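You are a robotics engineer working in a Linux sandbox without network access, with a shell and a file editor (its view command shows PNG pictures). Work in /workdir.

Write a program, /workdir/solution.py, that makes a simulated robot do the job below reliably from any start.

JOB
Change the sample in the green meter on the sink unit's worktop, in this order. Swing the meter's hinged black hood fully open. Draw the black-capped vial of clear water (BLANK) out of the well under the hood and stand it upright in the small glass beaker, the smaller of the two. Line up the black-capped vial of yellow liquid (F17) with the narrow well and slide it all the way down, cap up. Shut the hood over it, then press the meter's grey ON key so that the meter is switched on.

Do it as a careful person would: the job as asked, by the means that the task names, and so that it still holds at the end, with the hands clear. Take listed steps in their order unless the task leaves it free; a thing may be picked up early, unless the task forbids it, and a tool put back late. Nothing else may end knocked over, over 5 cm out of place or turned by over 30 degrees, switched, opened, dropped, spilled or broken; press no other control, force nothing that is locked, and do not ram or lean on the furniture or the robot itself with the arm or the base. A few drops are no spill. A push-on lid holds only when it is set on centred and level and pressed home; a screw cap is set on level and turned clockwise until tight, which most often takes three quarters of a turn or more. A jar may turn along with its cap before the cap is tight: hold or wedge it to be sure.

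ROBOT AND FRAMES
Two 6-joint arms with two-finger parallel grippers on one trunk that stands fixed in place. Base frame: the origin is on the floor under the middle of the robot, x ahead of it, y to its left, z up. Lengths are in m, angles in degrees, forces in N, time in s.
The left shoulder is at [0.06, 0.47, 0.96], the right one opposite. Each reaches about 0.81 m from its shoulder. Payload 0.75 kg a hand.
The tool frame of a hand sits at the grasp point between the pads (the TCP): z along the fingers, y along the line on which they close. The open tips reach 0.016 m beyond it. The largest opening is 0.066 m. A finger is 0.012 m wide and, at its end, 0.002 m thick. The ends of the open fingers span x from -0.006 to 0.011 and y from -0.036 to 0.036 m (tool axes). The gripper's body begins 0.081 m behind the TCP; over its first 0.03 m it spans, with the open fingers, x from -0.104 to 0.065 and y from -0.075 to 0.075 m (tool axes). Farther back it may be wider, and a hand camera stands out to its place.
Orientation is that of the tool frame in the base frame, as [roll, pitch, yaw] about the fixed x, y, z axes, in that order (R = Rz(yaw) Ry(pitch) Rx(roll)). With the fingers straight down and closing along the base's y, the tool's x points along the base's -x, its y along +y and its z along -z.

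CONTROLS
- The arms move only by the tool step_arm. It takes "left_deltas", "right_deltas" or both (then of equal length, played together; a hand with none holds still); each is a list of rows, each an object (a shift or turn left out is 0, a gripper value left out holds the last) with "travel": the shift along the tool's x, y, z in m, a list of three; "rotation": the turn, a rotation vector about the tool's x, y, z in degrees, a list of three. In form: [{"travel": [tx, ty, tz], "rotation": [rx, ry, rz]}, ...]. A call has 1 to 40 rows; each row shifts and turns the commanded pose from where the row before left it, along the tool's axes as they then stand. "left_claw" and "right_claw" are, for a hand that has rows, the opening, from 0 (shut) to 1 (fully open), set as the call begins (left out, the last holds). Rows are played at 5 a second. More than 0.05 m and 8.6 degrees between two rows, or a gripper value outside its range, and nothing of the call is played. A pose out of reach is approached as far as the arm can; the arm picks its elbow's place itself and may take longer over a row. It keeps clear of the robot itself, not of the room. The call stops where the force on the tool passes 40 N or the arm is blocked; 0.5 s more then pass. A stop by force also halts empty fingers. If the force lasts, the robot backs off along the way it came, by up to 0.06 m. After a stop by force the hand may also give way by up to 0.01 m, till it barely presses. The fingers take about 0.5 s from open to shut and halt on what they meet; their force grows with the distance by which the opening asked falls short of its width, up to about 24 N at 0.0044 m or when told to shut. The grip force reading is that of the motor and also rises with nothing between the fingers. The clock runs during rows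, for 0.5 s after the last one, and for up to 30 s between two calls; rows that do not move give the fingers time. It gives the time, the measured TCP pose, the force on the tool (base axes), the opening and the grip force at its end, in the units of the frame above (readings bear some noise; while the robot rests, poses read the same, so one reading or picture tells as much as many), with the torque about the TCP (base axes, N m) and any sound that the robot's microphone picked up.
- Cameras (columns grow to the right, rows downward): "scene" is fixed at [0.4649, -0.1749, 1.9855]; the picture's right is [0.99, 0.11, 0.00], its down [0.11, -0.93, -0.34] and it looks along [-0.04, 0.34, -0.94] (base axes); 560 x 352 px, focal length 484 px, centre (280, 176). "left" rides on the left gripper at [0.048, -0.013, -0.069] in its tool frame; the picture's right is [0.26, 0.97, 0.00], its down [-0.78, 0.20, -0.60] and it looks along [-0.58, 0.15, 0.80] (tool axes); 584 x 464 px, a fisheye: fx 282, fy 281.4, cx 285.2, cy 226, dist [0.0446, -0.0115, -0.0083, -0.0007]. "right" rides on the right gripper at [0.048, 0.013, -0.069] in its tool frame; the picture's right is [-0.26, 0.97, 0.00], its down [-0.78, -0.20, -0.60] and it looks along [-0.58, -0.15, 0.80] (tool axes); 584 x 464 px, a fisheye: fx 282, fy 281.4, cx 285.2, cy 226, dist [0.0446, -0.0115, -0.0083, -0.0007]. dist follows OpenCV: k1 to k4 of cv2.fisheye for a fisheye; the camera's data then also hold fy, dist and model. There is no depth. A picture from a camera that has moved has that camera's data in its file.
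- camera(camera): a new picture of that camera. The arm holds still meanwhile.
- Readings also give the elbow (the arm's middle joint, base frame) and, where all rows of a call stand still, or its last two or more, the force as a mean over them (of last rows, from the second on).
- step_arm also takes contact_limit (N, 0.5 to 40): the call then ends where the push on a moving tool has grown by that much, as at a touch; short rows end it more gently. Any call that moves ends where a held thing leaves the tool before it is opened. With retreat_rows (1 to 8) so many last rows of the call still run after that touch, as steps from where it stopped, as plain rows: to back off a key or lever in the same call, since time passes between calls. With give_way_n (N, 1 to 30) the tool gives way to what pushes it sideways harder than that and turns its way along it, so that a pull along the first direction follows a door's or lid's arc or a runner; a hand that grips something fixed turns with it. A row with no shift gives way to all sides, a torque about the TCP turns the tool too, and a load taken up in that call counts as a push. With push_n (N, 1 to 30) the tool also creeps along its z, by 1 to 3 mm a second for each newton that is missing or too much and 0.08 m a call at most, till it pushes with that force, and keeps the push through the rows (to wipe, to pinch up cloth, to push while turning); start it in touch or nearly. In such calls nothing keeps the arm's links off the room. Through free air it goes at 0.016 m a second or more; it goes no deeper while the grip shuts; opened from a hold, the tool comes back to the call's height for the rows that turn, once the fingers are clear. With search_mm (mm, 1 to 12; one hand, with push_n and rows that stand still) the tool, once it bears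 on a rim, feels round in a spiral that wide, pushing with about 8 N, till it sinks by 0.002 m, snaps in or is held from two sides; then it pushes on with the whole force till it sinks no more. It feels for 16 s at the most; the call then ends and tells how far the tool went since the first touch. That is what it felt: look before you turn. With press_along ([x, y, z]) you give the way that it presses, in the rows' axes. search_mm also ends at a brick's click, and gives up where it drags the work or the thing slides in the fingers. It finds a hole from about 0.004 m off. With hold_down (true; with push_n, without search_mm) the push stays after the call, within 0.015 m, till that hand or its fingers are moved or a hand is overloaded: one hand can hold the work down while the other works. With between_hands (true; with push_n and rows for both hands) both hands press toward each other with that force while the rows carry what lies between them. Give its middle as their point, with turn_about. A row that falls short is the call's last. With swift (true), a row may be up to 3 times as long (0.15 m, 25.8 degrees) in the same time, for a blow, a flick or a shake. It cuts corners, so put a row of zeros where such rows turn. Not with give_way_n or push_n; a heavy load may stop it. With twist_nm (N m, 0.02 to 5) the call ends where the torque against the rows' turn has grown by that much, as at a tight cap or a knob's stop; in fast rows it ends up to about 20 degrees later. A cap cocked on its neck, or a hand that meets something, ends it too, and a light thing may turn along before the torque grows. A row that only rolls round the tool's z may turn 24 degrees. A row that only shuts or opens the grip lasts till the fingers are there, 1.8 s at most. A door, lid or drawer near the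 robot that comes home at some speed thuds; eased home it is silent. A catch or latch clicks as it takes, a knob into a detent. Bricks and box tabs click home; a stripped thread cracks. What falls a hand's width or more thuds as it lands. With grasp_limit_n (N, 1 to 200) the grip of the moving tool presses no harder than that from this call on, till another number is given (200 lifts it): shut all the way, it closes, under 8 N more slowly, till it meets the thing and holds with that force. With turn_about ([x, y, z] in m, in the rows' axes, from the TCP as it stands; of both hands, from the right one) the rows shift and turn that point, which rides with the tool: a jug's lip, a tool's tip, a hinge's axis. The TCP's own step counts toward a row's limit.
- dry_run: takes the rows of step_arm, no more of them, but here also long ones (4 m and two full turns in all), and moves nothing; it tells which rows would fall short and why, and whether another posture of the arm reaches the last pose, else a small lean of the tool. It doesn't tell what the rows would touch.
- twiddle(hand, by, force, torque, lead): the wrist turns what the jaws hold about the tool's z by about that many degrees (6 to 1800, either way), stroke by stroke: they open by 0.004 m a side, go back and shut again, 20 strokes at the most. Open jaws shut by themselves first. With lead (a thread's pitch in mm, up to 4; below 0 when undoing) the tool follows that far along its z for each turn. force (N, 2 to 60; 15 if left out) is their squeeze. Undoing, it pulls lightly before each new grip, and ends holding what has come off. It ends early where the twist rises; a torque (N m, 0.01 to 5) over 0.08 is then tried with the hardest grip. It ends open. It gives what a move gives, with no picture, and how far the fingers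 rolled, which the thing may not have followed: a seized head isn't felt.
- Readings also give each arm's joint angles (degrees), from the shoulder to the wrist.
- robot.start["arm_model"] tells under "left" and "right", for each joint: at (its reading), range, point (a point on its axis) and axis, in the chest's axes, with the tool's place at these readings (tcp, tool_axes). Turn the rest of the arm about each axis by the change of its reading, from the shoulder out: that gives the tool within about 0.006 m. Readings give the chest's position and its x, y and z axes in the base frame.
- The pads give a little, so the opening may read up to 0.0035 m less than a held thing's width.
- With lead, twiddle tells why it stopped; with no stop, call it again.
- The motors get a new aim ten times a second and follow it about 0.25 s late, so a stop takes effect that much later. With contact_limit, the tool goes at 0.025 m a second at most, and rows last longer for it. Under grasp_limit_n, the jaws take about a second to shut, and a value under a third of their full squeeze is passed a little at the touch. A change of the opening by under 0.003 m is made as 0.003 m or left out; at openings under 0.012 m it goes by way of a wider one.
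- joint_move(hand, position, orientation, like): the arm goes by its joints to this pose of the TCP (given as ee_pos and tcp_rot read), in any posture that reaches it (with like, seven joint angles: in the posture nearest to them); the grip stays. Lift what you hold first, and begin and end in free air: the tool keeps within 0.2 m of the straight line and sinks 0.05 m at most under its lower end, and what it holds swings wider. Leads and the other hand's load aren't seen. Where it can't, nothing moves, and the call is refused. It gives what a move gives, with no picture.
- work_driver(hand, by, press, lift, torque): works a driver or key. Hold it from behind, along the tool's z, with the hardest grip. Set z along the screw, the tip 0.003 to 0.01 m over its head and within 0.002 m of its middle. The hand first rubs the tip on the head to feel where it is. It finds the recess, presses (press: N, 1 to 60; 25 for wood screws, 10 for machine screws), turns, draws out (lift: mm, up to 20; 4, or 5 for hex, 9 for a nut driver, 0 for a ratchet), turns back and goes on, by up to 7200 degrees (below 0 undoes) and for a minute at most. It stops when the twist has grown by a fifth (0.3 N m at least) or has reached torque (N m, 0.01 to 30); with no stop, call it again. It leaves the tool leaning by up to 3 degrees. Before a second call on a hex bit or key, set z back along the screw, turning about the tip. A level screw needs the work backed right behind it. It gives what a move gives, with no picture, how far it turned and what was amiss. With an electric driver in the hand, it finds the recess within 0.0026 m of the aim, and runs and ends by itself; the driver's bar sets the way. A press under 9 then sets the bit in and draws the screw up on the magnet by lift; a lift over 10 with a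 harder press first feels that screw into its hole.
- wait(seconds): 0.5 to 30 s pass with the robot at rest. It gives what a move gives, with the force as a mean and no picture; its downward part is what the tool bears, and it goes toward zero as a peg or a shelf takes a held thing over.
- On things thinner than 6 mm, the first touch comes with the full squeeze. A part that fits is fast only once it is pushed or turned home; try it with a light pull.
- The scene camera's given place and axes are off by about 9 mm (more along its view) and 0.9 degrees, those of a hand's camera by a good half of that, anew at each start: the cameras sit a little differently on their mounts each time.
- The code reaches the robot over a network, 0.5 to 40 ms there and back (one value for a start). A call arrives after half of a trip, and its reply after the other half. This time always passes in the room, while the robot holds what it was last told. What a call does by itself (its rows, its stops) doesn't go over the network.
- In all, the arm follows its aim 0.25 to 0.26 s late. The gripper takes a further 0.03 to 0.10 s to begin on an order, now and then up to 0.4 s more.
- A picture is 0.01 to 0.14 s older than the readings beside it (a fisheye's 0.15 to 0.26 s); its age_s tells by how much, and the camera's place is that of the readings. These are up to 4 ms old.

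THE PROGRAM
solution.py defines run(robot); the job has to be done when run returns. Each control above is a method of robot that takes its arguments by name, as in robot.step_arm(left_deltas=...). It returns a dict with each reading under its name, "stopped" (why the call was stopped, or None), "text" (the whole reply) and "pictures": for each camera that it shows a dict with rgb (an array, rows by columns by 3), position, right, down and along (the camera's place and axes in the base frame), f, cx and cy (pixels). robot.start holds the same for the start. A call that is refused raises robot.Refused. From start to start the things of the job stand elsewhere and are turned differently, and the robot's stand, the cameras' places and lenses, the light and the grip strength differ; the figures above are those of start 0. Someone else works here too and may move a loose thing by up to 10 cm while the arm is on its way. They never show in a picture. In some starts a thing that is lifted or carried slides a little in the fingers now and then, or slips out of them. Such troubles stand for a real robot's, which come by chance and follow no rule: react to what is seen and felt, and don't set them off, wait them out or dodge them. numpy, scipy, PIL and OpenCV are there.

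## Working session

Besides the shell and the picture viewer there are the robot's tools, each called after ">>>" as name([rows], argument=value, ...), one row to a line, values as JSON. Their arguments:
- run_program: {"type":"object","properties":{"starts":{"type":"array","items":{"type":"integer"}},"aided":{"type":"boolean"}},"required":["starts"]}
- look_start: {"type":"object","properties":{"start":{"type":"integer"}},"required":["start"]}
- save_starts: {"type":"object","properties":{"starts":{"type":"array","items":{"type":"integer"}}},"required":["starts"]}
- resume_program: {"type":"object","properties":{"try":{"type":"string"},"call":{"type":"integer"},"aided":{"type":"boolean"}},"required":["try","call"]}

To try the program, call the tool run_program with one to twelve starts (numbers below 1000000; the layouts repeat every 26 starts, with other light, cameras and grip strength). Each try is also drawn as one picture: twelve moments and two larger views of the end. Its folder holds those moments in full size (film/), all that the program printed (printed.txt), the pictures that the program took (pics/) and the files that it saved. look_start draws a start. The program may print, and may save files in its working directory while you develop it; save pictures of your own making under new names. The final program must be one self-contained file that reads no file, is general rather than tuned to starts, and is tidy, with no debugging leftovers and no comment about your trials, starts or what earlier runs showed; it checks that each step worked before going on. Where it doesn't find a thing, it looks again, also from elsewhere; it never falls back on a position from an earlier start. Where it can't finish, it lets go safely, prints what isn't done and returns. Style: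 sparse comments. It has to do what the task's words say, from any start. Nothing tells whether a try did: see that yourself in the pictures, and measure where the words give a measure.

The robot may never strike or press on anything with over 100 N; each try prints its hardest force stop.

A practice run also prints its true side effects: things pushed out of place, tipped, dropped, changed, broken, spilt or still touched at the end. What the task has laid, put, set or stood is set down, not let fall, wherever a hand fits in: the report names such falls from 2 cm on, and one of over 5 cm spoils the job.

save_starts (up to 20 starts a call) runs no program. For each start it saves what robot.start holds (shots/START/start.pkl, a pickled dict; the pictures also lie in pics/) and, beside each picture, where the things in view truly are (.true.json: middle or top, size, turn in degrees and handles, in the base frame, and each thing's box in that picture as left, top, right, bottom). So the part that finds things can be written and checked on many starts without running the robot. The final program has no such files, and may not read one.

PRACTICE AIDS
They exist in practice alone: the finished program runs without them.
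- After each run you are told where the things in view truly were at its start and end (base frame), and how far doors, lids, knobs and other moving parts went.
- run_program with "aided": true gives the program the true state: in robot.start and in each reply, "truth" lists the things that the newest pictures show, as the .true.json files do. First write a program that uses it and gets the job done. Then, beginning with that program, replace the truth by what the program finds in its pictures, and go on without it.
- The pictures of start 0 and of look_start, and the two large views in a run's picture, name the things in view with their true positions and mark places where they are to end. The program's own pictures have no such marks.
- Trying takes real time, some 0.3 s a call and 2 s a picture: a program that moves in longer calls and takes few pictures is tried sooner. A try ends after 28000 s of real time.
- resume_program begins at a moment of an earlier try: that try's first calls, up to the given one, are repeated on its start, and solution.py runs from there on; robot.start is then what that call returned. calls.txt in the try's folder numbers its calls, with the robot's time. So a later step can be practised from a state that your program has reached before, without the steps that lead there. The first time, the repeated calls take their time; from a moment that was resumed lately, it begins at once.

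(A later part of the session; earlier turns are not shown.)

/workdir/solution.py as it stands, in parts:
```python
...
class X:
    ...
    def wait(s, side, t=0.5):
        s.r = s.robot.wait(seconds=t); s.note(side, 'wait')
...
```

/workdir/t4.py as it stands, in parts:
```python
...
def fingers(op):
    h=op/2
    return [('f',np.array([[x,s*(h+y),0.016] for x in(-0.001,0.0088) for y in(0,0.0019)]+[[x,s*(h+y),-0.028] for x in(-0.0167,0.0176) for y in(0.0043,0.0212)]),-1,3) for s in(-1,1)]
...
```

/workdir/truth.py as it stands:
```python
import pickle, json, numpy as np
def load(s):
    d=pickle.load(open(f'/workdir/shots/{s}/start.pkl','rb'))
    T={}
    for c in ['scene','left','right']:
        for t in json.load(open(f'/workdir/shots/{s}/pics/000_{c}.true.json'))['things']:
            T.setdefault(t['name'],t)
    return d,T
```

View /workdir/v/a.png

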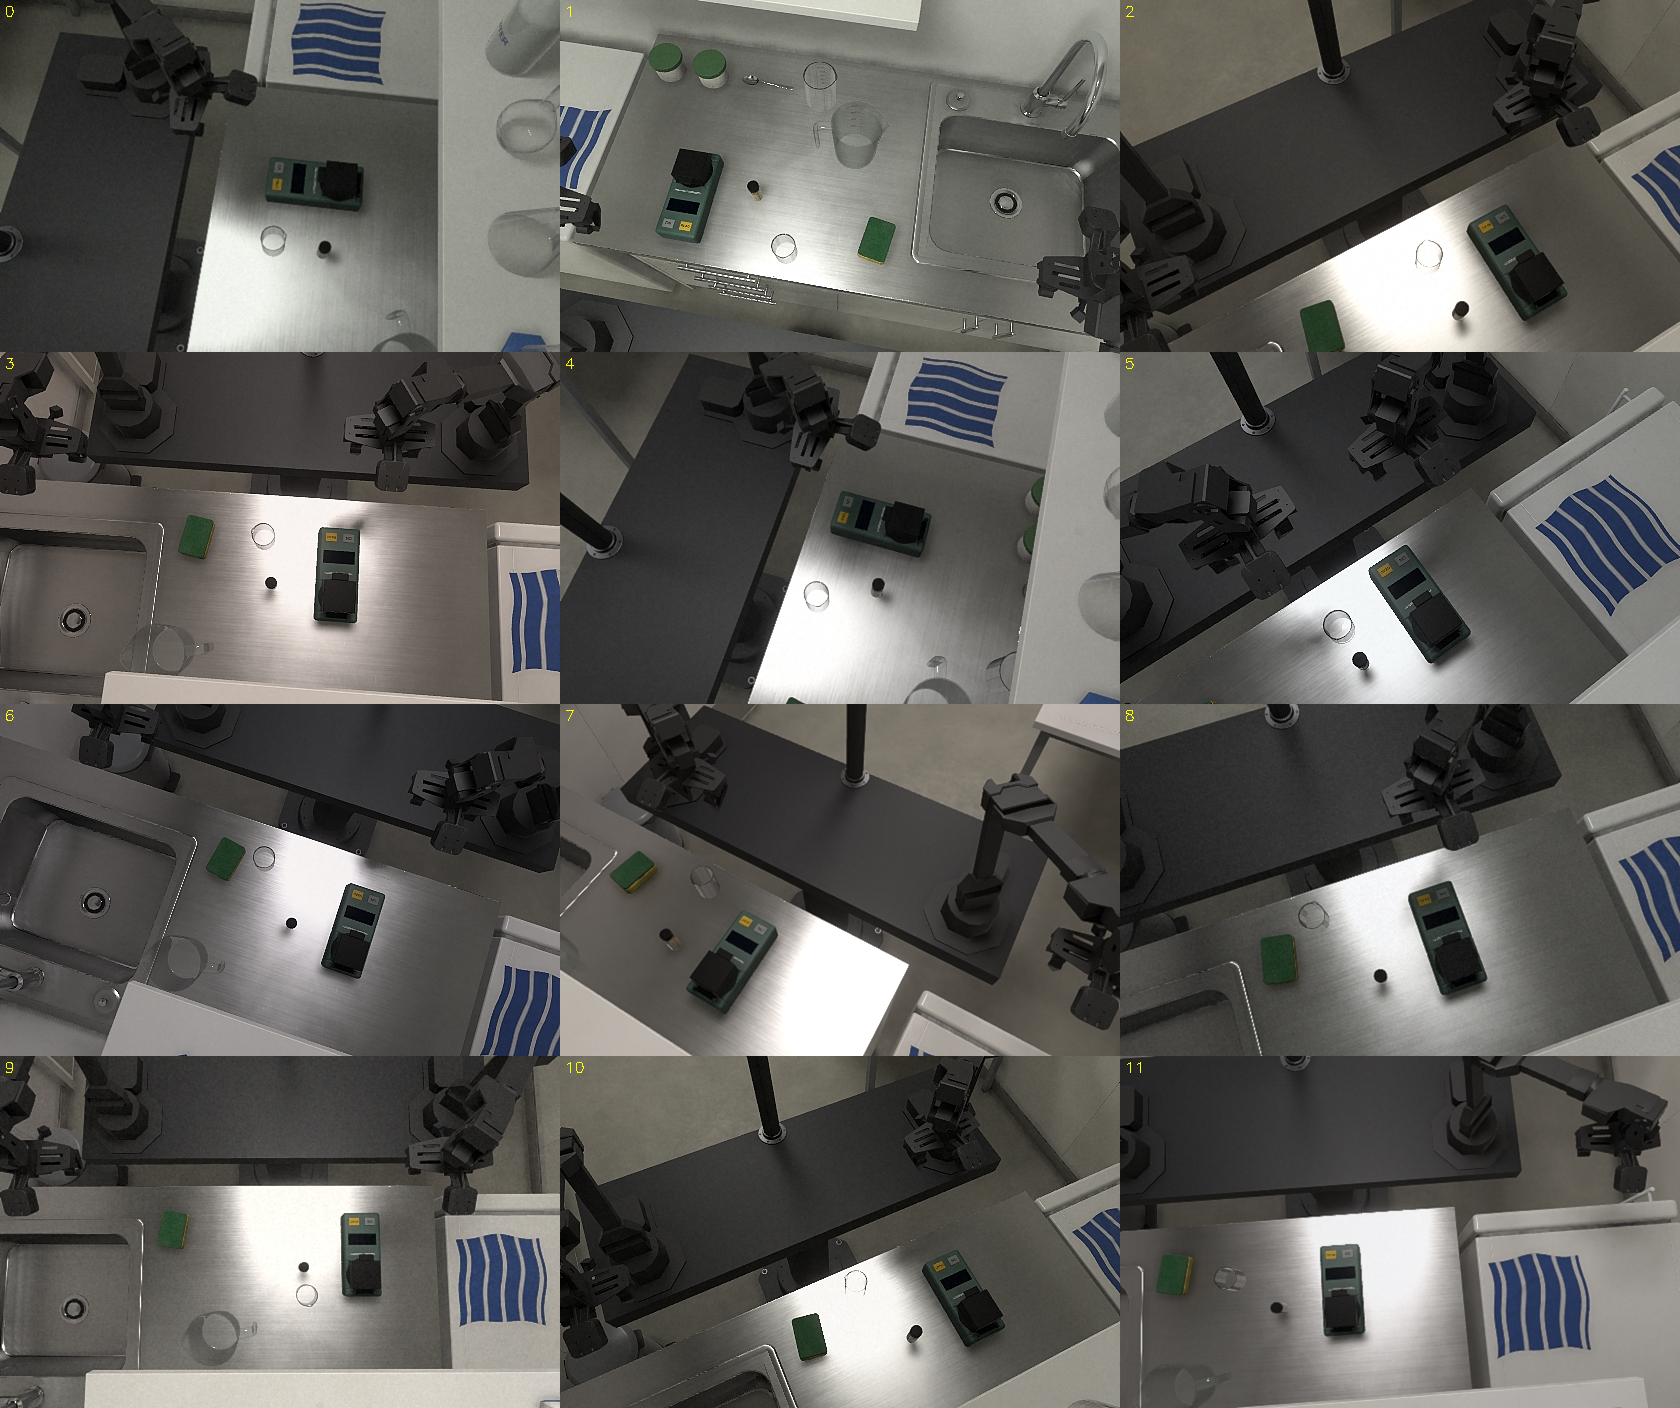

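```bash
mkdir -p /workdir/src && cd /workdir/src && cat > a_geo.py <<'EOF'
"""Change the sample in the turbidity meter.

The arms' readings are too rough for the well, so the meter itself serves as a
calibration target: every picture of it refines a model of where the hands truly are.
"""
import itertools

import cv2
import numpy as np
from scipy.spatial.transform import Rotation

UP = np.array([0.0, 0.0, 1.0])
ARMS = ('left', 'right')


class Trouble(Exception):
    pass


# ---------------------------------------------------------------- geometry

def unit(v):
    return v / (np.linalg.norm(v, axis=-1, keepdims=True) + 1e-12)


def turn(vector):
    return cv2.Rodrigues(np.array(vector, float))[0]


def frame(place=(0, 0, 0), axes=np.eye(3)):
    T = np.eye(4)
    T[:3, :3], T[:3, 3] = axes, place
    return T


def inverse(T):
    return frame(-T[:3, 3] @ T[:3, :3], T[:3, :3].T)


def apply(T, points):
    return np.asarray(points, float) @ T[:3, :3].T + T[:3, 3]


def nudge(T, twist):
    return frame(T[:3, 3] + twist[:3], turn(twist[3:6]) @ T[:3, :3])


def shifted(T, by):
    return frame(T[:3, 3] + by, T[:3, :3])


def gap(A, B):
    """The twist that takes B to A."""
    return np.r_[A[:3, 3] - B[:3, 3], Rotation.from_matrix(A[:3, :3] @ B[:3, :3].T).as_rotvec()]


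def hand_pose(place, heading, tilt, point=(0, 0, 0)):
    """Tool pose with its `point` at `place`, the fingers raised from plumb by `tilt` toward `heading`."""
    axes = turn(np.radians(heading) * UP) @ turn([0, np.radians(180 - tilt), 0])
    return frame(np.asarray(place) - axes @ point, axes)


def box(xs, ys, zs):
    return np.array(list(itertools.product(xs, ys, zs)), float)


def ring(radius, z=0.0, x=0.0, n=48):
    a = np.arange(n) * 2 * np.pi / n
    return np.column_stack([x + radius * np.cos(a), radius * np.sin(a), np.full(n, z)])


def cylinder(radius, z0, z1, x=0.0):
    return np.vstack([ring(radius, z0, x), ring(radius, z1, x)])


def rounded_box(xs, ys, zs, radius):
    u, v = np.meshgrid(*[np.linspace(0, np.pi / 2, 5)] * 2)
    octant = np.stack([np.cos(u) * np.cos(v), np.sin(u) * np.cos(v), np.sin(v)], -1).reshape(-1, 3)
    signs = box((-1, 1), (-1, 1), (-1, 1))
    return np.vstack([c + s * radius * (octant - 1) for c, s in zip(box(xs, ys, zs), signs)])


EOF
cat > b_pic.py <<'EOF'
# ---------------------------------------------------------------- pictures

class Picture:
    def __init__(self, data):
        self.rgb = np.asarray(data['rgb'], np.float32)
        self.grey = cv2.GaussianBlur(self.rgb @ np.float32([0.5, 0.4, 0.1]), (0, 0), 0.7)
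        axes = Rotation.from_matrix(np.column_stack([data['right'], data['down'], data['along']]))
        self.given = frame(data['position'], axes.as_matrix())
        self.pose = self.given
        self.focal = np.array([data['f'], data.get('fy') or data['f']])
        self.centre = np.array([data['cx'], data['cy']])
        self.dist = data.get('dist')
        self.hidden = np.zeros(self.grey.shape, np.float32)
        self.hidden[:4] = self.hidden[-4:] = self.hidden[:, :4] = self.hidden[:, -4:] = 1
        if self.dist is not None:
            rows, cols = np.indices(self.grey.shape)
            self.hidden[np.hypot(cols - self.centre[0], rows - self.centre[1]) > 305] = 1

    def stretch(self, angle):
        return 1 + sum(k * np.minimum(angle, 1.25) ** (2 * i + 2) for i, k in enumerate(self.dist))

    def project(self, points):
        """Pixels of points given in the camera's frame."""
        xy, z = points[..., :2], points[..., 2:]
        if self.dist is None:
            return xy / z * self.focal + self.centre
        angle = np.arctan2(np.linalg.norm(xy, axis=-1, keepdims=True), z)
        return unit(xy) * angle * self.stretch(angle) * self.focal + self.centre

    def pixels(self, points):
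        return self.project(apply(inverse(self.pose), points))

    def on_plane(self, pixels, z):
        xy = (np.asarray(pixels, float) - self.centre) / self.focal
        radius = np.linalg.norm(xy, axis=-1, keepdims=True)
        angle = np.arctan(radius)
        if self.dist is not None:
            for _ in range(8):
                angle = radius / self.stretch(angle)
        rays = np.concatenate([unit(xy) * np.sin(angle), np.cos(angle)], -1) @ self.pose[:3, :3].T
        return self.pose[:3, 3] + rays * (z - self.pose[2, 3]) / np.minimum(rays[..., 2:], -1e-3)

    def fill(self, outline):
        mask = np.zeros(self.grey.shape, np.uint8)
        cv2.fillPoly(mask, [np.round(outline).astype(np.int32)], 1)
        return mask

    def mask(self, solid, T, margin=2):
        """What a convex solid at T (in the camera's frame) covers."""
        mask = self.fill(self.project(apply(T, silhouette(self, solid, T)[0])))
        return cv2.dilate(mask, np.ones((2 * margin + 1,) * 2, np.uint8)).astype(np.float32)


def sample(image, pixels):
    flat = np.asarray(pixels, np.float32).reshape(-1, 2)
    grid = np.resize(flat, (len(flat) // 1024 + 1, 1024, 2))
    values = cv2.remap(image, grid, None, cv2.INTER_LINEAR, borderMode=cv2.BORDER_REPLICATE)
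    return values.reshape(-1, *image.shape[2:])[:len(flat)].reshape(np.shape(pixels)[:-1] + image.shape[2:])


def silhouette(pic, solid, T, step=4.0):
    """Points along a convex solid's outline, their pixels, outward normals and which are not corners."""
    eye = inverse(T)[:3, 3]
    rays = solid - eye
    ahead = unit(np.clip(eye, solid.min(0), solid.max(0)) - eye)
    across = unit(np.cross(ahead, [0.3, 0.5, 0.81]))
    flat = rays @ np.column_stack([across, np.cross(ahead, across)]) / np.maximum(rays @ ahead, 1e-4)[:, None]
    first = rays[cv2.convexHull(flat.astype(np.float32), returnPoints=False)[:, 0]]
    second = np.roll(first, -1, 0)
    spans = np.linalg.norm(unit(first) - unit(second), axis=1) + 1e-9
    ends = np.r_[0, np.cumsum(spans)]
    along = np.linspace(0, ends[-1], max(24, int(ends[-1] * pic.focal[0] / step)), endpoint=False)
    k = np.searchsorted(ends, along, 'right') - 1
    share = (along - ends[k]) / spans[k]
    near, far = np.linalg.norm(first[k], axis=1), np.linalg.norm(second[k], axis=1)
    share = share * near / (share * near + (1 - share) * far)
    points = eye + first[k] + (second[k] - first[k]) * share[:, None]
    pixels = pic.project(apply(T, points))
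    forth, back = unit(np.roll(pixels, -1, 0) - pixels), unit(pixels - np.roll(pixels, 1, 0))
    normals = unit(forth + back)[:, ::-1] * [1, -1]
    if np.sum(normals * (pixels - pixels.mean(0))) < 0:
        normals = -normals
    return points, pixels, normals, np.sum(forth * back, 1) > 0.9


class Part:
    """A convex solid whose outline is brighter (+1) or darker (-1) inside; higher layers hide lower ones."""

    def __init__(self, solid, sign=-1, layer=0, keep=None):
        self.solid, self.sign, self.layer, self.keep = solid, sign, layer, keep


def outlines(pic, parts, frames, hidden, step=4.0):
    """For each part, the points of its outline that are in plain sight."""
    shapes = [silhouette(pic, part.solid, T, step) for part, T in zip(parts, frames)]
    covers = [cv2.dilate(pic.fill(shape[1]), np.ones((5, 5), np.uint8)) for shape in shapes]
    for k, (part, (points, pixels, normals, ok)) in enumerate(zip(parts, shapes)):
        cols, rows = np.clip(np.round(pixels), 0, np.array(hidden.shape[::-1]) - 1).astype(int).T
        ok = ok & (hidden[rows, cols] == 0) & (part.sign != 0)
        for j, other in enumerate(parts):
            if j != k and other.layer >= part.layer:
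                ok &= covers[j][rows, cols] == 0
        if part.keep:
            ok &= part.keep(points)
        yield points[ok], pixels[ok], normals[ok]


def seek_edges(image, pixels, normals, sign, reach):
    """How far along each normal the nearest fitting edge lies, and whether there is one."""
    steps = np.arange(-reach - 1.5, reach + 1.51, 0.5)
    line = pixels[:, None] + normals[:, None] * steps[:, None]
    side = normals[:, None, ::-1] * [1, -1]
    profile = np.mean([sample(image, line + side * s) for s in (-1.3, 0, 1.3)], 0)
    inner, outer, steps = profile[:, :-4], profile[:, 4:], steps[2:-2]
    slope = sign * (inner - outer)
    strength = slope / np.sqrt(np.abs(inner + outer) + 20)
    rows, last = np.arange(len(pixels)), len(steps) - 2
    best = np.clip(np.argmax(strength * np.exp(-0.35 * (steps / reach) ** 2), 1), 1, last)
    for _ in range(2):
        best = np.clip(best - 1 + np.argmax([slope[rows, best + d] for d in (-1, 0, 1)], 0), 1, last)
    before, peak, after = (slope[rows, best + d] for d in (-1, 0, 1))
    fine = 0.25 * (before - after) / np.minimum(before - 2 * peak + after, -1e-6)
    return steps[best] + fine, (strength[rows, best] > 0.6) & (np.abs(fine) < 0.3)


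def solve(residuals, x, prior, scale):
    """Robust Gauss-Newton steps; gives the result and what the residuals tell about it."""
    told = np.zeros_like(prior)
    for _ in range(4):
        r = residuals(x)
        J = np.column_stack([(residuals(x + d) - r) / 1e-5 for d in np.eye(len(x)) * 1e-5])
        weight = 1 / (1 + (r / scale) ** 2) / (2 * scale) ** 2
        told = J.T @ (J * weight[:, None])
        x = x - np.linalg.solve(told + prior, J.T @ (weight * r) + prior @ x)
    return x, told


class Fit:
    """Pulls the outlines of parts onto a picture's edges; place(x) gives their frames in the camera's."""

    def __init__(self, pic, parts, place, spread, reaches, start=None, hidden=None):
        prior = np.linalg.inv(spread if np.ndim(spread) == 2 else np.diag(np.square(spread)))
        self.x = np.zeros(len(prior)) if start is None else np.array(start, float)
        hidden = pic.hidden if hidden is None else hidden
        for reach in reaches:
            self.found, self.sought = [], []
            for part, (points, pixels, normals) in zip(parts, outlines(pic, parts, place(self.x), hidden)):
                offset, ok = seek_edges(pic.grey, pixels, normals, part.sign, reach)
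                self.found.append((points[ok], (pixels + normals * offset[:, None])[ok], normals[ok]))
                self.sought.append(len(points))

            def misses(x):
                return [np.sum((pic.project(apply(T, points)) - edges) * normals, 1)
                        for T, (points, edges, normals) in zip(place(x), self.found)]
            self.x, self.told = solve(lambda x: np.concatenate(misses(x)), self.x, prior, max(0.4, reach / 5))
        self.hits = [int(np.sum(np.abs(m) < 0.7)) for m in misses(self.x)]
        self.count = sum(self.hits)
        self.share = self.count / max(sum(self.sought), 1)
        self.error = np.sqrt(np.diag(np.linalg.inv(self.told + prior)))


def contrast(pic, pixels, normals, width, hidden=None):
    """Mean relative step in brightness against the normals, over the last axis but one."""
    inner, outer = sample(pic.grey, pixels - normals * width), sample(pic.grey, pixels + normals * width)
    seen = sample(pic.hidden if hidden is None else hidden, pixels) == 0
    return np.mean(np.clip((inner - outer) / (inner + outer + 10), -0.1, 0.28) * seen, -1)


EOF
cat > c_model.py <<'EOF'
# ---------------------------------------------------------------- shapes

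# The meter's frame lies under its middle on the worktop, x toward the hood.
WORKTOP = 0.91
METER_TOP = 0.052
WELL = np.array([0.0528, 0.0, 0.012])
ON_KEY = np.array([-0.083, 0.02, 0.055])
READ_KEY = np.array([-0.083, -0.02, 0.055])
PIVOT = np.array([0.0968, 0.0, 0.058])
TAB = np.array([0.0103, 0.0, 0.0925])
HOOD_OPEN = np.radians(100)
KEY = box((-0.0098, 0.0098), (-0.0126, 0.0126), (-0.001, 0))
BODY = [Part(rounded_box((-0.1074, 0.1074), (-0.0478, 0.0478), (0, METER_TOP), 0.0081)),
        Part(KEY + READ_KEY, 1, 1),
        Part(KEY + ON_KEY, 1, 1),
        Part(box((-0.0521, -0.0225), (-0.0359, 0.0359), (METER_TOP, 0.0522)), -1, 1),
        Part(cylinder(0.0429, METER_TOP, 0.0522, WELL[0]), -1, 2)]
HOOD = [Part(box((0.0193, 0.0863), (-0.0336, 0.0336), (0.0516, 0.0944)), -1, 3),
        Part(box((0.0033, 0.0213), (-0.0168, 0.0168), (0.0904, 0.0946)), -1, 3)]

# The point between the fingertips that things are held by, and the tips' end (tool frame).
GRIP = np.array([0.004, 0.0, 0.009])
TIP = np.array([0.004, 0.0, 0.016])


def hood_frame(angle):
    axes = turn([0, angle, 0])
    return frame(PIVOT - axes @ PIVOT, axes)


def finger(side, opening, root=((-0.0167, 0.0176), (0.0043, 0.0212), (-0.028,))):
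    solid = np.vstack([box((-0.001, 0.0088), (0, 0.0019), (0.016,)), box(*root)])
    return (solid + [0, opening / 2, 0]) * [1, side, 1]


def hand_solids(opening):
    knuckle = box((0.0, 0.033), (0.005, 0.028), (-0.065, -0.04)) + [0, opening / 2, 0]
    return [solid for side in (-1, 1) for solid in
            (finger(side, opening, ((-0.03, 0.025), (0.007, 0.036), (-0.065,))), knuckle * [1, side, 1])]


def fit_mount(pic, given, opening):
    """The camera's true place on the hand, from the outline of the fingers."""
    parts = [Part(finger(side, opening), keep=lambda p: p[:, 2] > -0.022) for side in (-1, 1)]
    view = inverse(given)
    shapes = [silhouette(pic, part.solid, view, 5) for part in parts]
    points, _, normals, _ = (np.concatenate(column) for column in zip(*shapes))
    points, normals = points[points[:, 2] > -0.012], normals[points[:, 2] > -0.012]
    shifts = box(*[np.arange(-0.016, 0.0161, 0.001)] * 2, np.arange(-0.012, 0.0121, 0.003)) @ given[:3, :3].T
    score = contrast(pic, pic.project(apply(view, points - shifts[:, None])), -normals, 3)
    fit = Fit(pic, parts, lambda x: [inverse(nudge(given, x))] * 2, [0.006] * 3 + [0.006] * 3, (6, 4, 3, 2, 2),
              np.r_[shifts[np.argmax(score)], 0, 0, 0])
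    return nudge(given, fit.x), fit


EOF
cat > d_arm.py <<'EOF'
# ---------------------------------------------------------------- arms

JOINTS = [0, 1, 3, 4, 5, 6]
WRIST = 0.2
REACH = 0.578


class Arm:
    """Moves a hand to true poses, making up for its joints' offsets and for their friction."""

    def __init__(self, robot, name, belief):
        self.robot, self.name, self.belief = robot, name, belief
        start = robot.start
        model = start['arm_model'][name]
        chest = frame(start['chest position'], np.transpose(start['chest axes']))
        self.home = np.radians(model['at'])[JOINTS]
        self.limits = np.radians(model['range'])[JOINTS]
        self.points = apply(chest, np.array(model['point'])[JOINTS])
        self.axes = unit(np.array(model['axis'])[JOINTS]) @ chest[:3, :3].T
        self.tool = chest @ frame(model['tcp'], Rotation.from_matrix(np.transpose(model['tool_axes'])).as_matrix())
        self.shoulder = self.points[1]
        self.q = self.home
        self.read(start)
        self.command = self.q
        self.mount = self.given_mount = inverse(self.reading) @ Picture(start['pictures'][name]).given
        self.calibrated = False
        # A joint rests at command - sag - slack * way; both are learnt as it moves.
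        self.way = np.zeros(6)
        self.play = np.radians([[0, 0.15], [0, 0.85], [0, 0.38], [0, 0.11], [0, 0.15], [0, 0.2]])
        self.play_spread = np.array([np.diag([2.0 * s, 0.3 * s]) ** 2 for s in self.play[:, 1]])

    def forward(self, q):
        T, jacobian = np.eye(4), []
        for axis, point, angle in zip(self.axes, self.points, q - self.home):
            jacobian.append(np.r_[apply(T, point), T[:3, :3] @ axis])
            axes = turn(axis * angle)
            T = T @ frame(point - axes @ point, axes)
        T, jacobian = T @ self.tool, np.array(jacobian)
        jacobian[:, :3] = np.cross(jacobian[:, 3:], T[:3, 3] - jacobian[:, :3])
        return T, jacobian.T

    def backward(self, goal, q):
        for _ in range(40):
            T, jacobian = self.forward(q)
            step = np.linalg.solve(jacobian.T @ jacobian + 1e-5 * np.eye(6), jacobian.T @ gap(goal, T))
            q = q + step / max(1, np.abs(step).max() / 0.4)
            if np.abs(step).max() < 1e-4:
                break
        return q

    def read(self, reply):
        axes = Rotation.from_euler('xyz', reply[self.name + '_tcp_rot'], degrees=True).as_matrix()
        self.reading = frame(reply[self.name + '_ee_pos'], axes)
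        self.opening = reply[self.name + '_opening']
        self.q = self.backward(self.reading, np.radians(reply[self.name + '_joint angles'])[JOINTS])

    @property
    def pose(self):
        offsets, rest = self.belief.errors(self.name)
        return nudge(self.forward(self.q + offsets)[0], rest)

    def joints_for(self, goal, near):
        offsets, rest = self.belief.errors(self.name)
        return self.backward(nudge(goal, -rest), near + offsets) - offsets

    def stretch(self, goal):
        return np.linalg.norm(apply(goal, [0, 0, -WRIST]) - self.shoulder)

    def heading(self, place):
        return np.degrees(np.arctan2(*(place - self.shoulder)[1::-1]))

    def learn(self, before, way):
        moved = self.q - before
        lag = self.command - self.q
        for j in range(6):
            spread = self.play_spread[j]
            spread += np.diag([0.5, 0.03]) * self.play[j, 1] ** 2 * min(1, np.abs(moved[:3]).sum())
            if moved[j] * way[j] > np.radians(0.12):
                row = np.array([1, way[j]])
                gain = spread @ row / (row @ spread @ row + (0.1 * self.play[j, 1]) ** 2)
                self.play[j] += gain * (lag[j] - row @ self.play[j])
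                spread -= np.outer(gain, row @ spread)
            self.play[j, 1] = max(self.play[j, 1], np.radians(0.04))
        self.way = np.clip((lag - self.play[:, 0]) / self.play[:, 1], -1, 1)

    def play_rows(self, commands, **options):
        """Sends joint commands as rows; gives why the arm stopped, if it did."""
        last, rows = self.forward(self.command)[0], []
        for q in commands:
            goal = self.forward(q)[0]
            twist = gap(goal, last)
            count = int(max(np.linalg.norm(twist[:3]) / 0.045, np.linalg.norm(twist[3:]) / 0.14)) + 1
            for _ in range(count):
                travel, rotation = twist.reshape(2, 3) @ last[:3, :3] / count
                rows.append({'travel': travel.tolist(), 'rotation': np.degrees(rotation).tolist()})
                last = nudge(last, twist / count)
        for first in range(0, len(rows), 40):
            reply = self.robot.step_arm(**{self.name + '_deltas': rows[first:first + 40]}, **options)
            self.read(reply)
            if reply['stopped']:
                self.command = self.q
                return reply['stopped']
        self.command = commands[-1]

    def follow(self, goals, **options):
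        before, pose = self.q, self.pose
        q, way, lag, commands = self.q, self.way, self.command - self.q, []
        for goal in goals:
            target = self.joints_for(goal, q)
            new_way = np.where(np.abs(target - q) > np.radians(0.025), np.sign(target - q), way)
            lag, way = lag + 0.85 * self.play[:, 1] * (new_way - way), new_way
            if not commands:
                commands.append(q + lag)
            q = target
            commands.append(q + lag)
        stopped = self.play_rows(commands + [commands[-1]] * 2, **options)
        self.learn(before, np.zeros(6) if stopped else way)
        twist = gap(self.pose, pose)
        self.belief.moved(self.name, np.linalg.norm(twist[:3]) + 0.1 * np.linalg.norm(twist[3:]))
        return stopped

    def line(self, goal, speed=0.12, start=None):
        start = self.pose if start is None else start
        twist = gap(goal, start)
        count = int(max(np.linalg.norm(twist[:3]), 0.2 * np.linalg.norm(twist[3:])) * 5 / speed) + 2
        shares = np.arange(1, count + 1) / count
        return [nudge(start, twist * (0.5 * s + 0.5 * np.sin(s * np.pi / 2))) for s in shares]

    def go(self, goal, speed=0.12, within=None):
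        stopped = self.follow(self.line(goal, speed))
        for _ in range(5 if within else 0):
            miss = np.abs(gap(goal, self.pose))
            if stopped or max(np.hypot(*miss[:2]), 0.6 * miss[2], 0.06 * miss[3:].max()) < within:
                break
            stopped = self.follow([goal])
        return stopped

    def grip(self, width, force=200, rows=4):
        self.read(self.robot.step_arm(**{self.name + '_deltas': [{'travel': [0, 0, 0]}] * rows,
                                         self.name + '_claw': min(width / 0.066, 1.0)}, grasp_limit_n=force))
        return self.opening

    def look(self):
        pic = Picture(self.robot.camera(camera=self.name)['pictures'][self.name])
        self.q = self.backward(pic.given @ inverse(self.given_mount), self.q)
        pic.pose = self.pose @ self.mount
        if self.calibrated:
            for solid in hand_solids(self.opening):
                pic.hidden = np.maximum(pic.hidden, pic.mask(solid, inverse(self.mount), 4))
        return pic


class Belief:
    """Kalman filter over the meter's pose (x, y, z, yaw) and the errors of both arms and the scene camera."""
    AT = {'left': 4, 'right': 16, 'scene': 28}
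    REST = np.array([0.0015] * 3 + [0.005] * 3)

    def __init__(self):
        arm = np.r_[[0.045] * 6, self.REST]
        self.x = np.zeros(34)
        self.spread = np.diag(np.r_[0.05, 0.05, 0.004, 0.1, arm, arm, [0.012] * 3, [0.016] * 3] ** 2)
        self.x[2] = WORKTOP
        self.hood = 0.0

    @property
    def meter(self):
        return frame(self.x[:3], turn(self.x[3] * UP))

    def errors(self, name):
        return self.x[self.AT[name]:][:6], self.x[self.AT[name] + 6:][:6]

    def moved(self, name, distance):
        rest = self.AT[name] + 6 + np.arange(6)
        fade = np.ones(len(self.x))
        fade[rest] = np.exp(-distance / 0.4)
        self.x *= fade
        self.spread *= np.outer(fade, fade)
        self.spread[rest, rest] += (1 - fade[rest] ** 2) * self.REST ** 2

    def loosen(self, shift, yaw):
        self.spread[[0, 1, 3], [0, 1, 3]] += np.square([shift, shift, yaw])

    def jacobian(self, name, place, joints=None):
        """How a twist of the hand (or scene camera) against the meter follows from the state."""
        H = np.zeros((6, len(self.x)))
        H[:3, :3] = -np.eye(3)
        H[:, 3] = -np.r_[np.cross(UP, place - self.x[:3]), UP]
        block = np.eye(6) if joints is None else np.c_[joints, np.eye(6)]
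        H[:, self.AT[name]:self.AT[name] + block.shape[1]] = block
        return H

    def update(self, H, twist, told):
        seen = H @ self.spread @ H.T
        link = self.spread @ H.T
        self.x += link @ np.linalg.solve(seen, twist)
        self.spread -= link @ np.linalg.solve(np.eye(6) + told @ seen, told) @ link.T
        self.spread = (self.spread + self.spread.T) / 2


EOF
cat > x1.py <<'EOF'
import pickle, time
np.set_printoptions(precision=2, suppress=True, linewidth=170)
U = np.array([1000] * 3 + [57.3] * 3)
NOTES = open('notes.txt', 'w')
LOG = []
def note(*a): print(*a, file=NOTES, flush=True)

def sketch(pic, fit, name):
    im = cv2.resize(((pic.rgb[..., ::-1] / 255.) ** 0.6 * 255).astype(np.uint8), None, fx=2, fy=2, interpolation=cv2.INTER_CUBIC)
    for f in fit.found:
        for u in f[1]: cv2.circle(im, tuple(np.round((u + .5) * 2 - .5).astype(int)), 1, (0, 255, 0), -1)
    cv2.imwrite(name + '.jpg', im)

_follow = Arm.follow
def follow(self, goals, **o):
    q0 = self.q; st = _follow(self, goals, **o)
    note('  mv', self.name[0], len(goals), 'miss', gap(self.pose, goals[-1]) * U, 'dq', np.degrees(self.q - q0), 'lag', np.degrees(self.command - self.q), 'h', np.degrees(self.play[:, 1]), st or '')
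    return st
Arm.follow = follow

def track(arm, B, wide=False, hood_sd=0.01, tag=''):
    pic = arm.look(); T = arm.pose; M = B.meter
    H = B.jacobian(arm.name, T[:3, 3], arm.forward(arm.q + B.errors(arm.name)[0])[1])
    S = np.zeros((7, 7)); S[:6, :6] = H @ B.spread @ H.T; S[6, 6] = hood_sd ** 2
    parts = BODY + HOOD
    def place(x):
        V = inverse(nudge(T, x) @ arm.mount) @ M
        return [V] * len(BODY) + [V @ hood_frame(B.hood + x[6])] * len(HOOD)
    x0 = np.zeros(7)
    if wide:
        sh = list(outlines(pic, parts, place(x0), pic.hidden * 0, 6))
        P = np.concatenate([apply(F, s[0]) for F, s in zip(place(x0), sh)]); N = np.concatenate([s[2] * p.sign for s, p in zip(sh, parts)])
        a = np.arange(-.2, .2, .01); c = box(a, a, [0])
        sc = contrast(pic, pic.project(np.einsum('kji,nj->kni', Rotation.from_rotvec(c).as_matrix(), P)), N, 3)
        C = pic.pose @ frame(axes=turn(c[np.argmax(sc)]))
        x0[:6] = gap(C @ inverse(arm.mount), T)
    fit = Fit(pic, parts, place, S, (14, 9, 5, 3, 2, 2) if wide else (9, 5, 3, 2), x0)
    n = len(LOG); sketch(pic, fit, f'f{n:02d}')
    note('look', n, tag, fit.hits, fit.sought, 'x', fit.x[:6] * U, 'err', fit.error[:6] * U, 'hood', np.degrees(B.hood + fit.x[6]).round(1))
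    if fit.count > 60 and fit.share > 0.4:
        t = fit.told; t = t[:6, :6] - np.outer(t[:6, 6], t[6, :6]) / (t[6, 6] + 1 / S[6, 6])
        B.update(H, fit.x[:6], t)
        pic.pose = arm.pose @ arm.mount
        note('    meter', B.x[:4] * [1000, 1000, 1000, 57.3], 'dq', np.degrees(B.errors(arm.name)[0]), 'rest', B.errors(arm.name)[1] * U)
    LOG.append(dict(tag=tag, pose=pic.pose, tool=arm.pose, meter=B.meter, hood=B.hood, opening=arm.opening, rgb=pic.rgb.astype(np.uint8), focal=pic.focal, centre=pic.centre, dist=pic.dist, hidden=pic.hidden > 0))
    return pic

class Spy:
    def __init__(s, r): s.r = r; s.start = r.start; s.T = {t['name']: t for t in r.start.get('truth', [])}; s.Refused = r.Refused
    def __getattr__(s, n):
        def f(**k):
            r = getattr(s.r, n)(**k)
            for t in r.get('truth') or []: s.T[t['name']] = t
            if n == 'step_arm': note('     t', r['t'], 'F', r['left_contact_force'], 'op', r['left_opening'], r['left_grip_force'], [l for l in r['text'].split('\n') if 'sound' in l.lower() or 'hear' in l.lower()])
            if n == 'camera': note('     true hood', s.T['meter hood']['now'], s.T.get('turbidity meter', {}).get('centre'), s.T.get('turbidity meter', {}).get('yaw'))
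            return r
        return f

def run(robot):
    robot = Spy(robot); B = Belief(); T = robot.T
    B.x[:2] = np.array(T['meter power key']['centre'][:2]) + [0.083 + 0.01, -0.02 - 0.008]
    B.spread[0, 0] = B.spread[1, 1] = 0.015 ** 2
    arm = Arm(robot, 'left', B)
    try:
        arm.go(hand_pose([0.40, 0.42, 1.15], 0, 50), 0.2)
        pic = arm.look(); arm.mount, fit = fit_mount(pic, arm.given_mount, arm.opening); arm.calibrated = True
        note('mount', fit.x * U, fit.hits, fit.sought); sketch(pic, fit, 'mount')
        at = lambda p: apply(B.meter, p)
        arm.go(hand_pose(at([-0.06, 0, 0.2]), -20, 0), 0.2); track(arm, B, True)
        arm.go(hand_pose(at([-0.02, 0.03, 0.16]), -35, 25), 0.2); track(arm, B, True)
        t0, t1 = 35, 45
        arm.grip(0.05)
        G = hand_pose(at(TAB), 0, t0, GRIP)
        arm.go(shifted(G, [-0.02, 0, 0.045])); track(arm, B)
        G = hand_pose(at(TAB), 0, t0, GRIP)
        arm.go(shifted(G, [-0.008, 0, 0.015]), 0.05, 0.002); track(arm, B)
        G = hand_pose(at(TAB), 0, t0, GRIP)
        arm.go(G, 0.04, 0.001); track(arm, B, tag='at tab')
        arm.grip(0, 8, 7); track(arm, B, tag='pinched')
        arc = lambda a: hand_pose(at(apply(hood_frame(np.radians(a)), TAB)), 0, t0 + (t1 - t0) * a / 100, GRIP)
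        for a0, a1 in ((0, 25), (25, 50)):
            arm.follow([arc(a) for a in np.linspace(a0, a1, 8)[1:]]); B.hood = np.radians(a1); B.loosen(0.001, 0.01); track(arm, B, hood_sd=0.1, tag=f'arc{a1}')
        arm.grip(0.05); robot.wait(seconds=2); track(arm, B, hood_sd=0.1, tag='let go')
        if abs(T['meter hood']['now'] - 50) < 8:
            arm.grip(0, 8, 7)
            for a0, a1 in ((50, 75), (75, 100)):
                arm.follow([arc(a) for a in np.linspace(a0, a1, 8)[1:]]); B.hood = np.radians(a1); B.loosen(0.001, 0.01); track(arm, B, hood_sd=0.1, tag=f'arc{a1}')
            arm.grip(0.05); track(arm, B, hood_sd=0.1, tag='let go')
        arm.go(shifted(arm.pose, [-0.04, 0, 0.04]))
        arm.go(hand_pose(at([-0.02, 0.03, 0.16]), -35, 25), 0.2); track(arm, B, hood_sd=0.1)
    finally:
        pickle.dump(LOG, open('log.pkl', 'wb'))
EOF
cat a_geo.py b_pic.py c_model.py d_arm.py x1.py > ../solution.py; cd ..; python - <<'EOF'
import os; os.chdir('/tmp')
exec(open('/workdir/solution.py').read())
import sys; sys.path.insert(0,'/workdir')
from truth import load
class R: pass
for s in range(4):
    d,T=load(s); r=R(); r.start=d
    B=Belief(); a=Arm(r,'left',B)
    t=time.time(); m,f=fit_mount(Picture(d['pictures']['left']),a.given_mount,a.opening); print(f.x*U,f.hits,f.sought,time.time()-t)
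print(hand_pose([0,0,0],0,30))
t=time.time(); print(np.degrees(a.joints_for(hand_pose([0.4,0.42,1.15],0,50),a.q)),time.time()-t)
EOF
df -h /workdir | tail -1
```

```text
[ 4.27  4.26 -0.4  -0.07 -0.24 -0.32] [60, 58] [60, 58] 0.15098047256469727
[ 2.01  2.45  6.03 -0.24 -0.54  1.28] [51, 47] [65, 63] 0.1125326156616211
[ 4.16 -2.82  1.52 -0.29  0.13  0.95] [43, 54] [61, 59] 0.16135191917419434
[-5.7   7.23  7.2   0.01 -0.28 -0.18] [69, 65] [69, 65] 0.2676682472229004
[[-0.87  0.    0.5   0.  ]
 [ 0.    1.    0.    0.  ]
 [-0.5   0.   -0.87  0.  ]
 [ 0.    0.    0.    1.  ]]
[ 15.   -31.24 115.31 -15.46  48.01  20.22] 0.0029921531677246094
/dev/vda        252G  1.8G   80G   3% /
```

>>> run_program(starts=[4], aided=true)

```text
start 4: the program ran to its end; ended at 49 s after 32 calls; force stops 0; side effects: none; picture: runs/008_start4/film.png
truly, at the start (base frame, m): meter hood middle [0.487, 0.2, 0.99], turned to -0.0 degrees (shut 0.0, open 100.0); small beaker middle [0.352, -0.007, 0.946], turned 119.0 degrees; sample vial middle [0.469, 0.05, 0.945], turned 90.0 degrees; meter well top [0.489, 0.2, 0.922], turned 0.0 degrees; meter power key middle [0.354, 0.22, 0.963], slid to -0.0 (shut 0.0, open 0.002); meter read key middle [0.354, 0.18, 0.963], slid to -0.0 (shut 0.0, open 0.002); turbidity meter middle [0.436, 0.2, 0.936], turned 0.0 degrees; vial cap middle [0.469, 0.05, 0.977], turned 90.0 degrees; sponge middle [0.4, -0.25, 0.926]
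truly, at the end (base frame, m): meter hood middle [0.526, 0.197, 1.015], turned to 39.0 degrees (shut 0.0, open 100.0); sample vial middle [0.505, 0.196, 0.957], turned 91.0 degrees; small beaker middle [0.352, -0.007, 0.946], turned 119.0 degrees; sample vial middle [0.469, 0.05, 0.945], turned 90.0 degrees; meter well top [0.504, 0.196, 0.922], turned 1.0 degrees; meter power key middle [0.369, 0.214, 0.963], slid to -0.0 (shut 0.0, open 0.002); vial cap middle [0.505, 0.196, 0.989], turned 91.0 degrees; meter read key middle [0.37, 0.174, 0.963], slid to -0.0 (shut 0.0, open 0.002); turbidity meter middle [0.452, 0.196, 0.936], turned 1.0 degrees; vial cap middle [0.469, 0.05, 0.977], turned 90.0 degrees; top sink unit drawer middle [0.525, 0.128, 0.787], slid to 0.0 (shut 0.0, open 0.475); sponge middle [0.4, -0.25, 0.926]; jar lid middle [0.789, 0.25, 0.966], turned 90.0 degrees; sugar jar middle [0.789, 0.25, 0.94], turned 90.0 degrees; jar lid middle [0.789, 0.37, 0.966], turned 90.0 degrees; teaspoon middle [0.789, 0.1, 0.917], turned 90.0 degrees
truly, parts that move: meter hood turns from 0 (shut) to 100 (open) degrees: -0 at the start, -0 to 39 on the way, 39 at the end; meter power key slides from 0 (shut) to 2 (open) mm: -0 at the start, -0 to -0 on the way, -0 at the end; meter read key slides from 0 (shut) to 2 (open) mm: -0 at the start, -0 to -0 on the way, -0 at the end; top sink unit drawer slides from 0 (shut) to 475 (open) mm: 0 at the start, 0 to 0 on the way, 0 at the end; second sink unit drawer slides from 0 (shut) to 475 (open) mm: 0 at the start, 0 to 0 on the way, 0 at the end
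```

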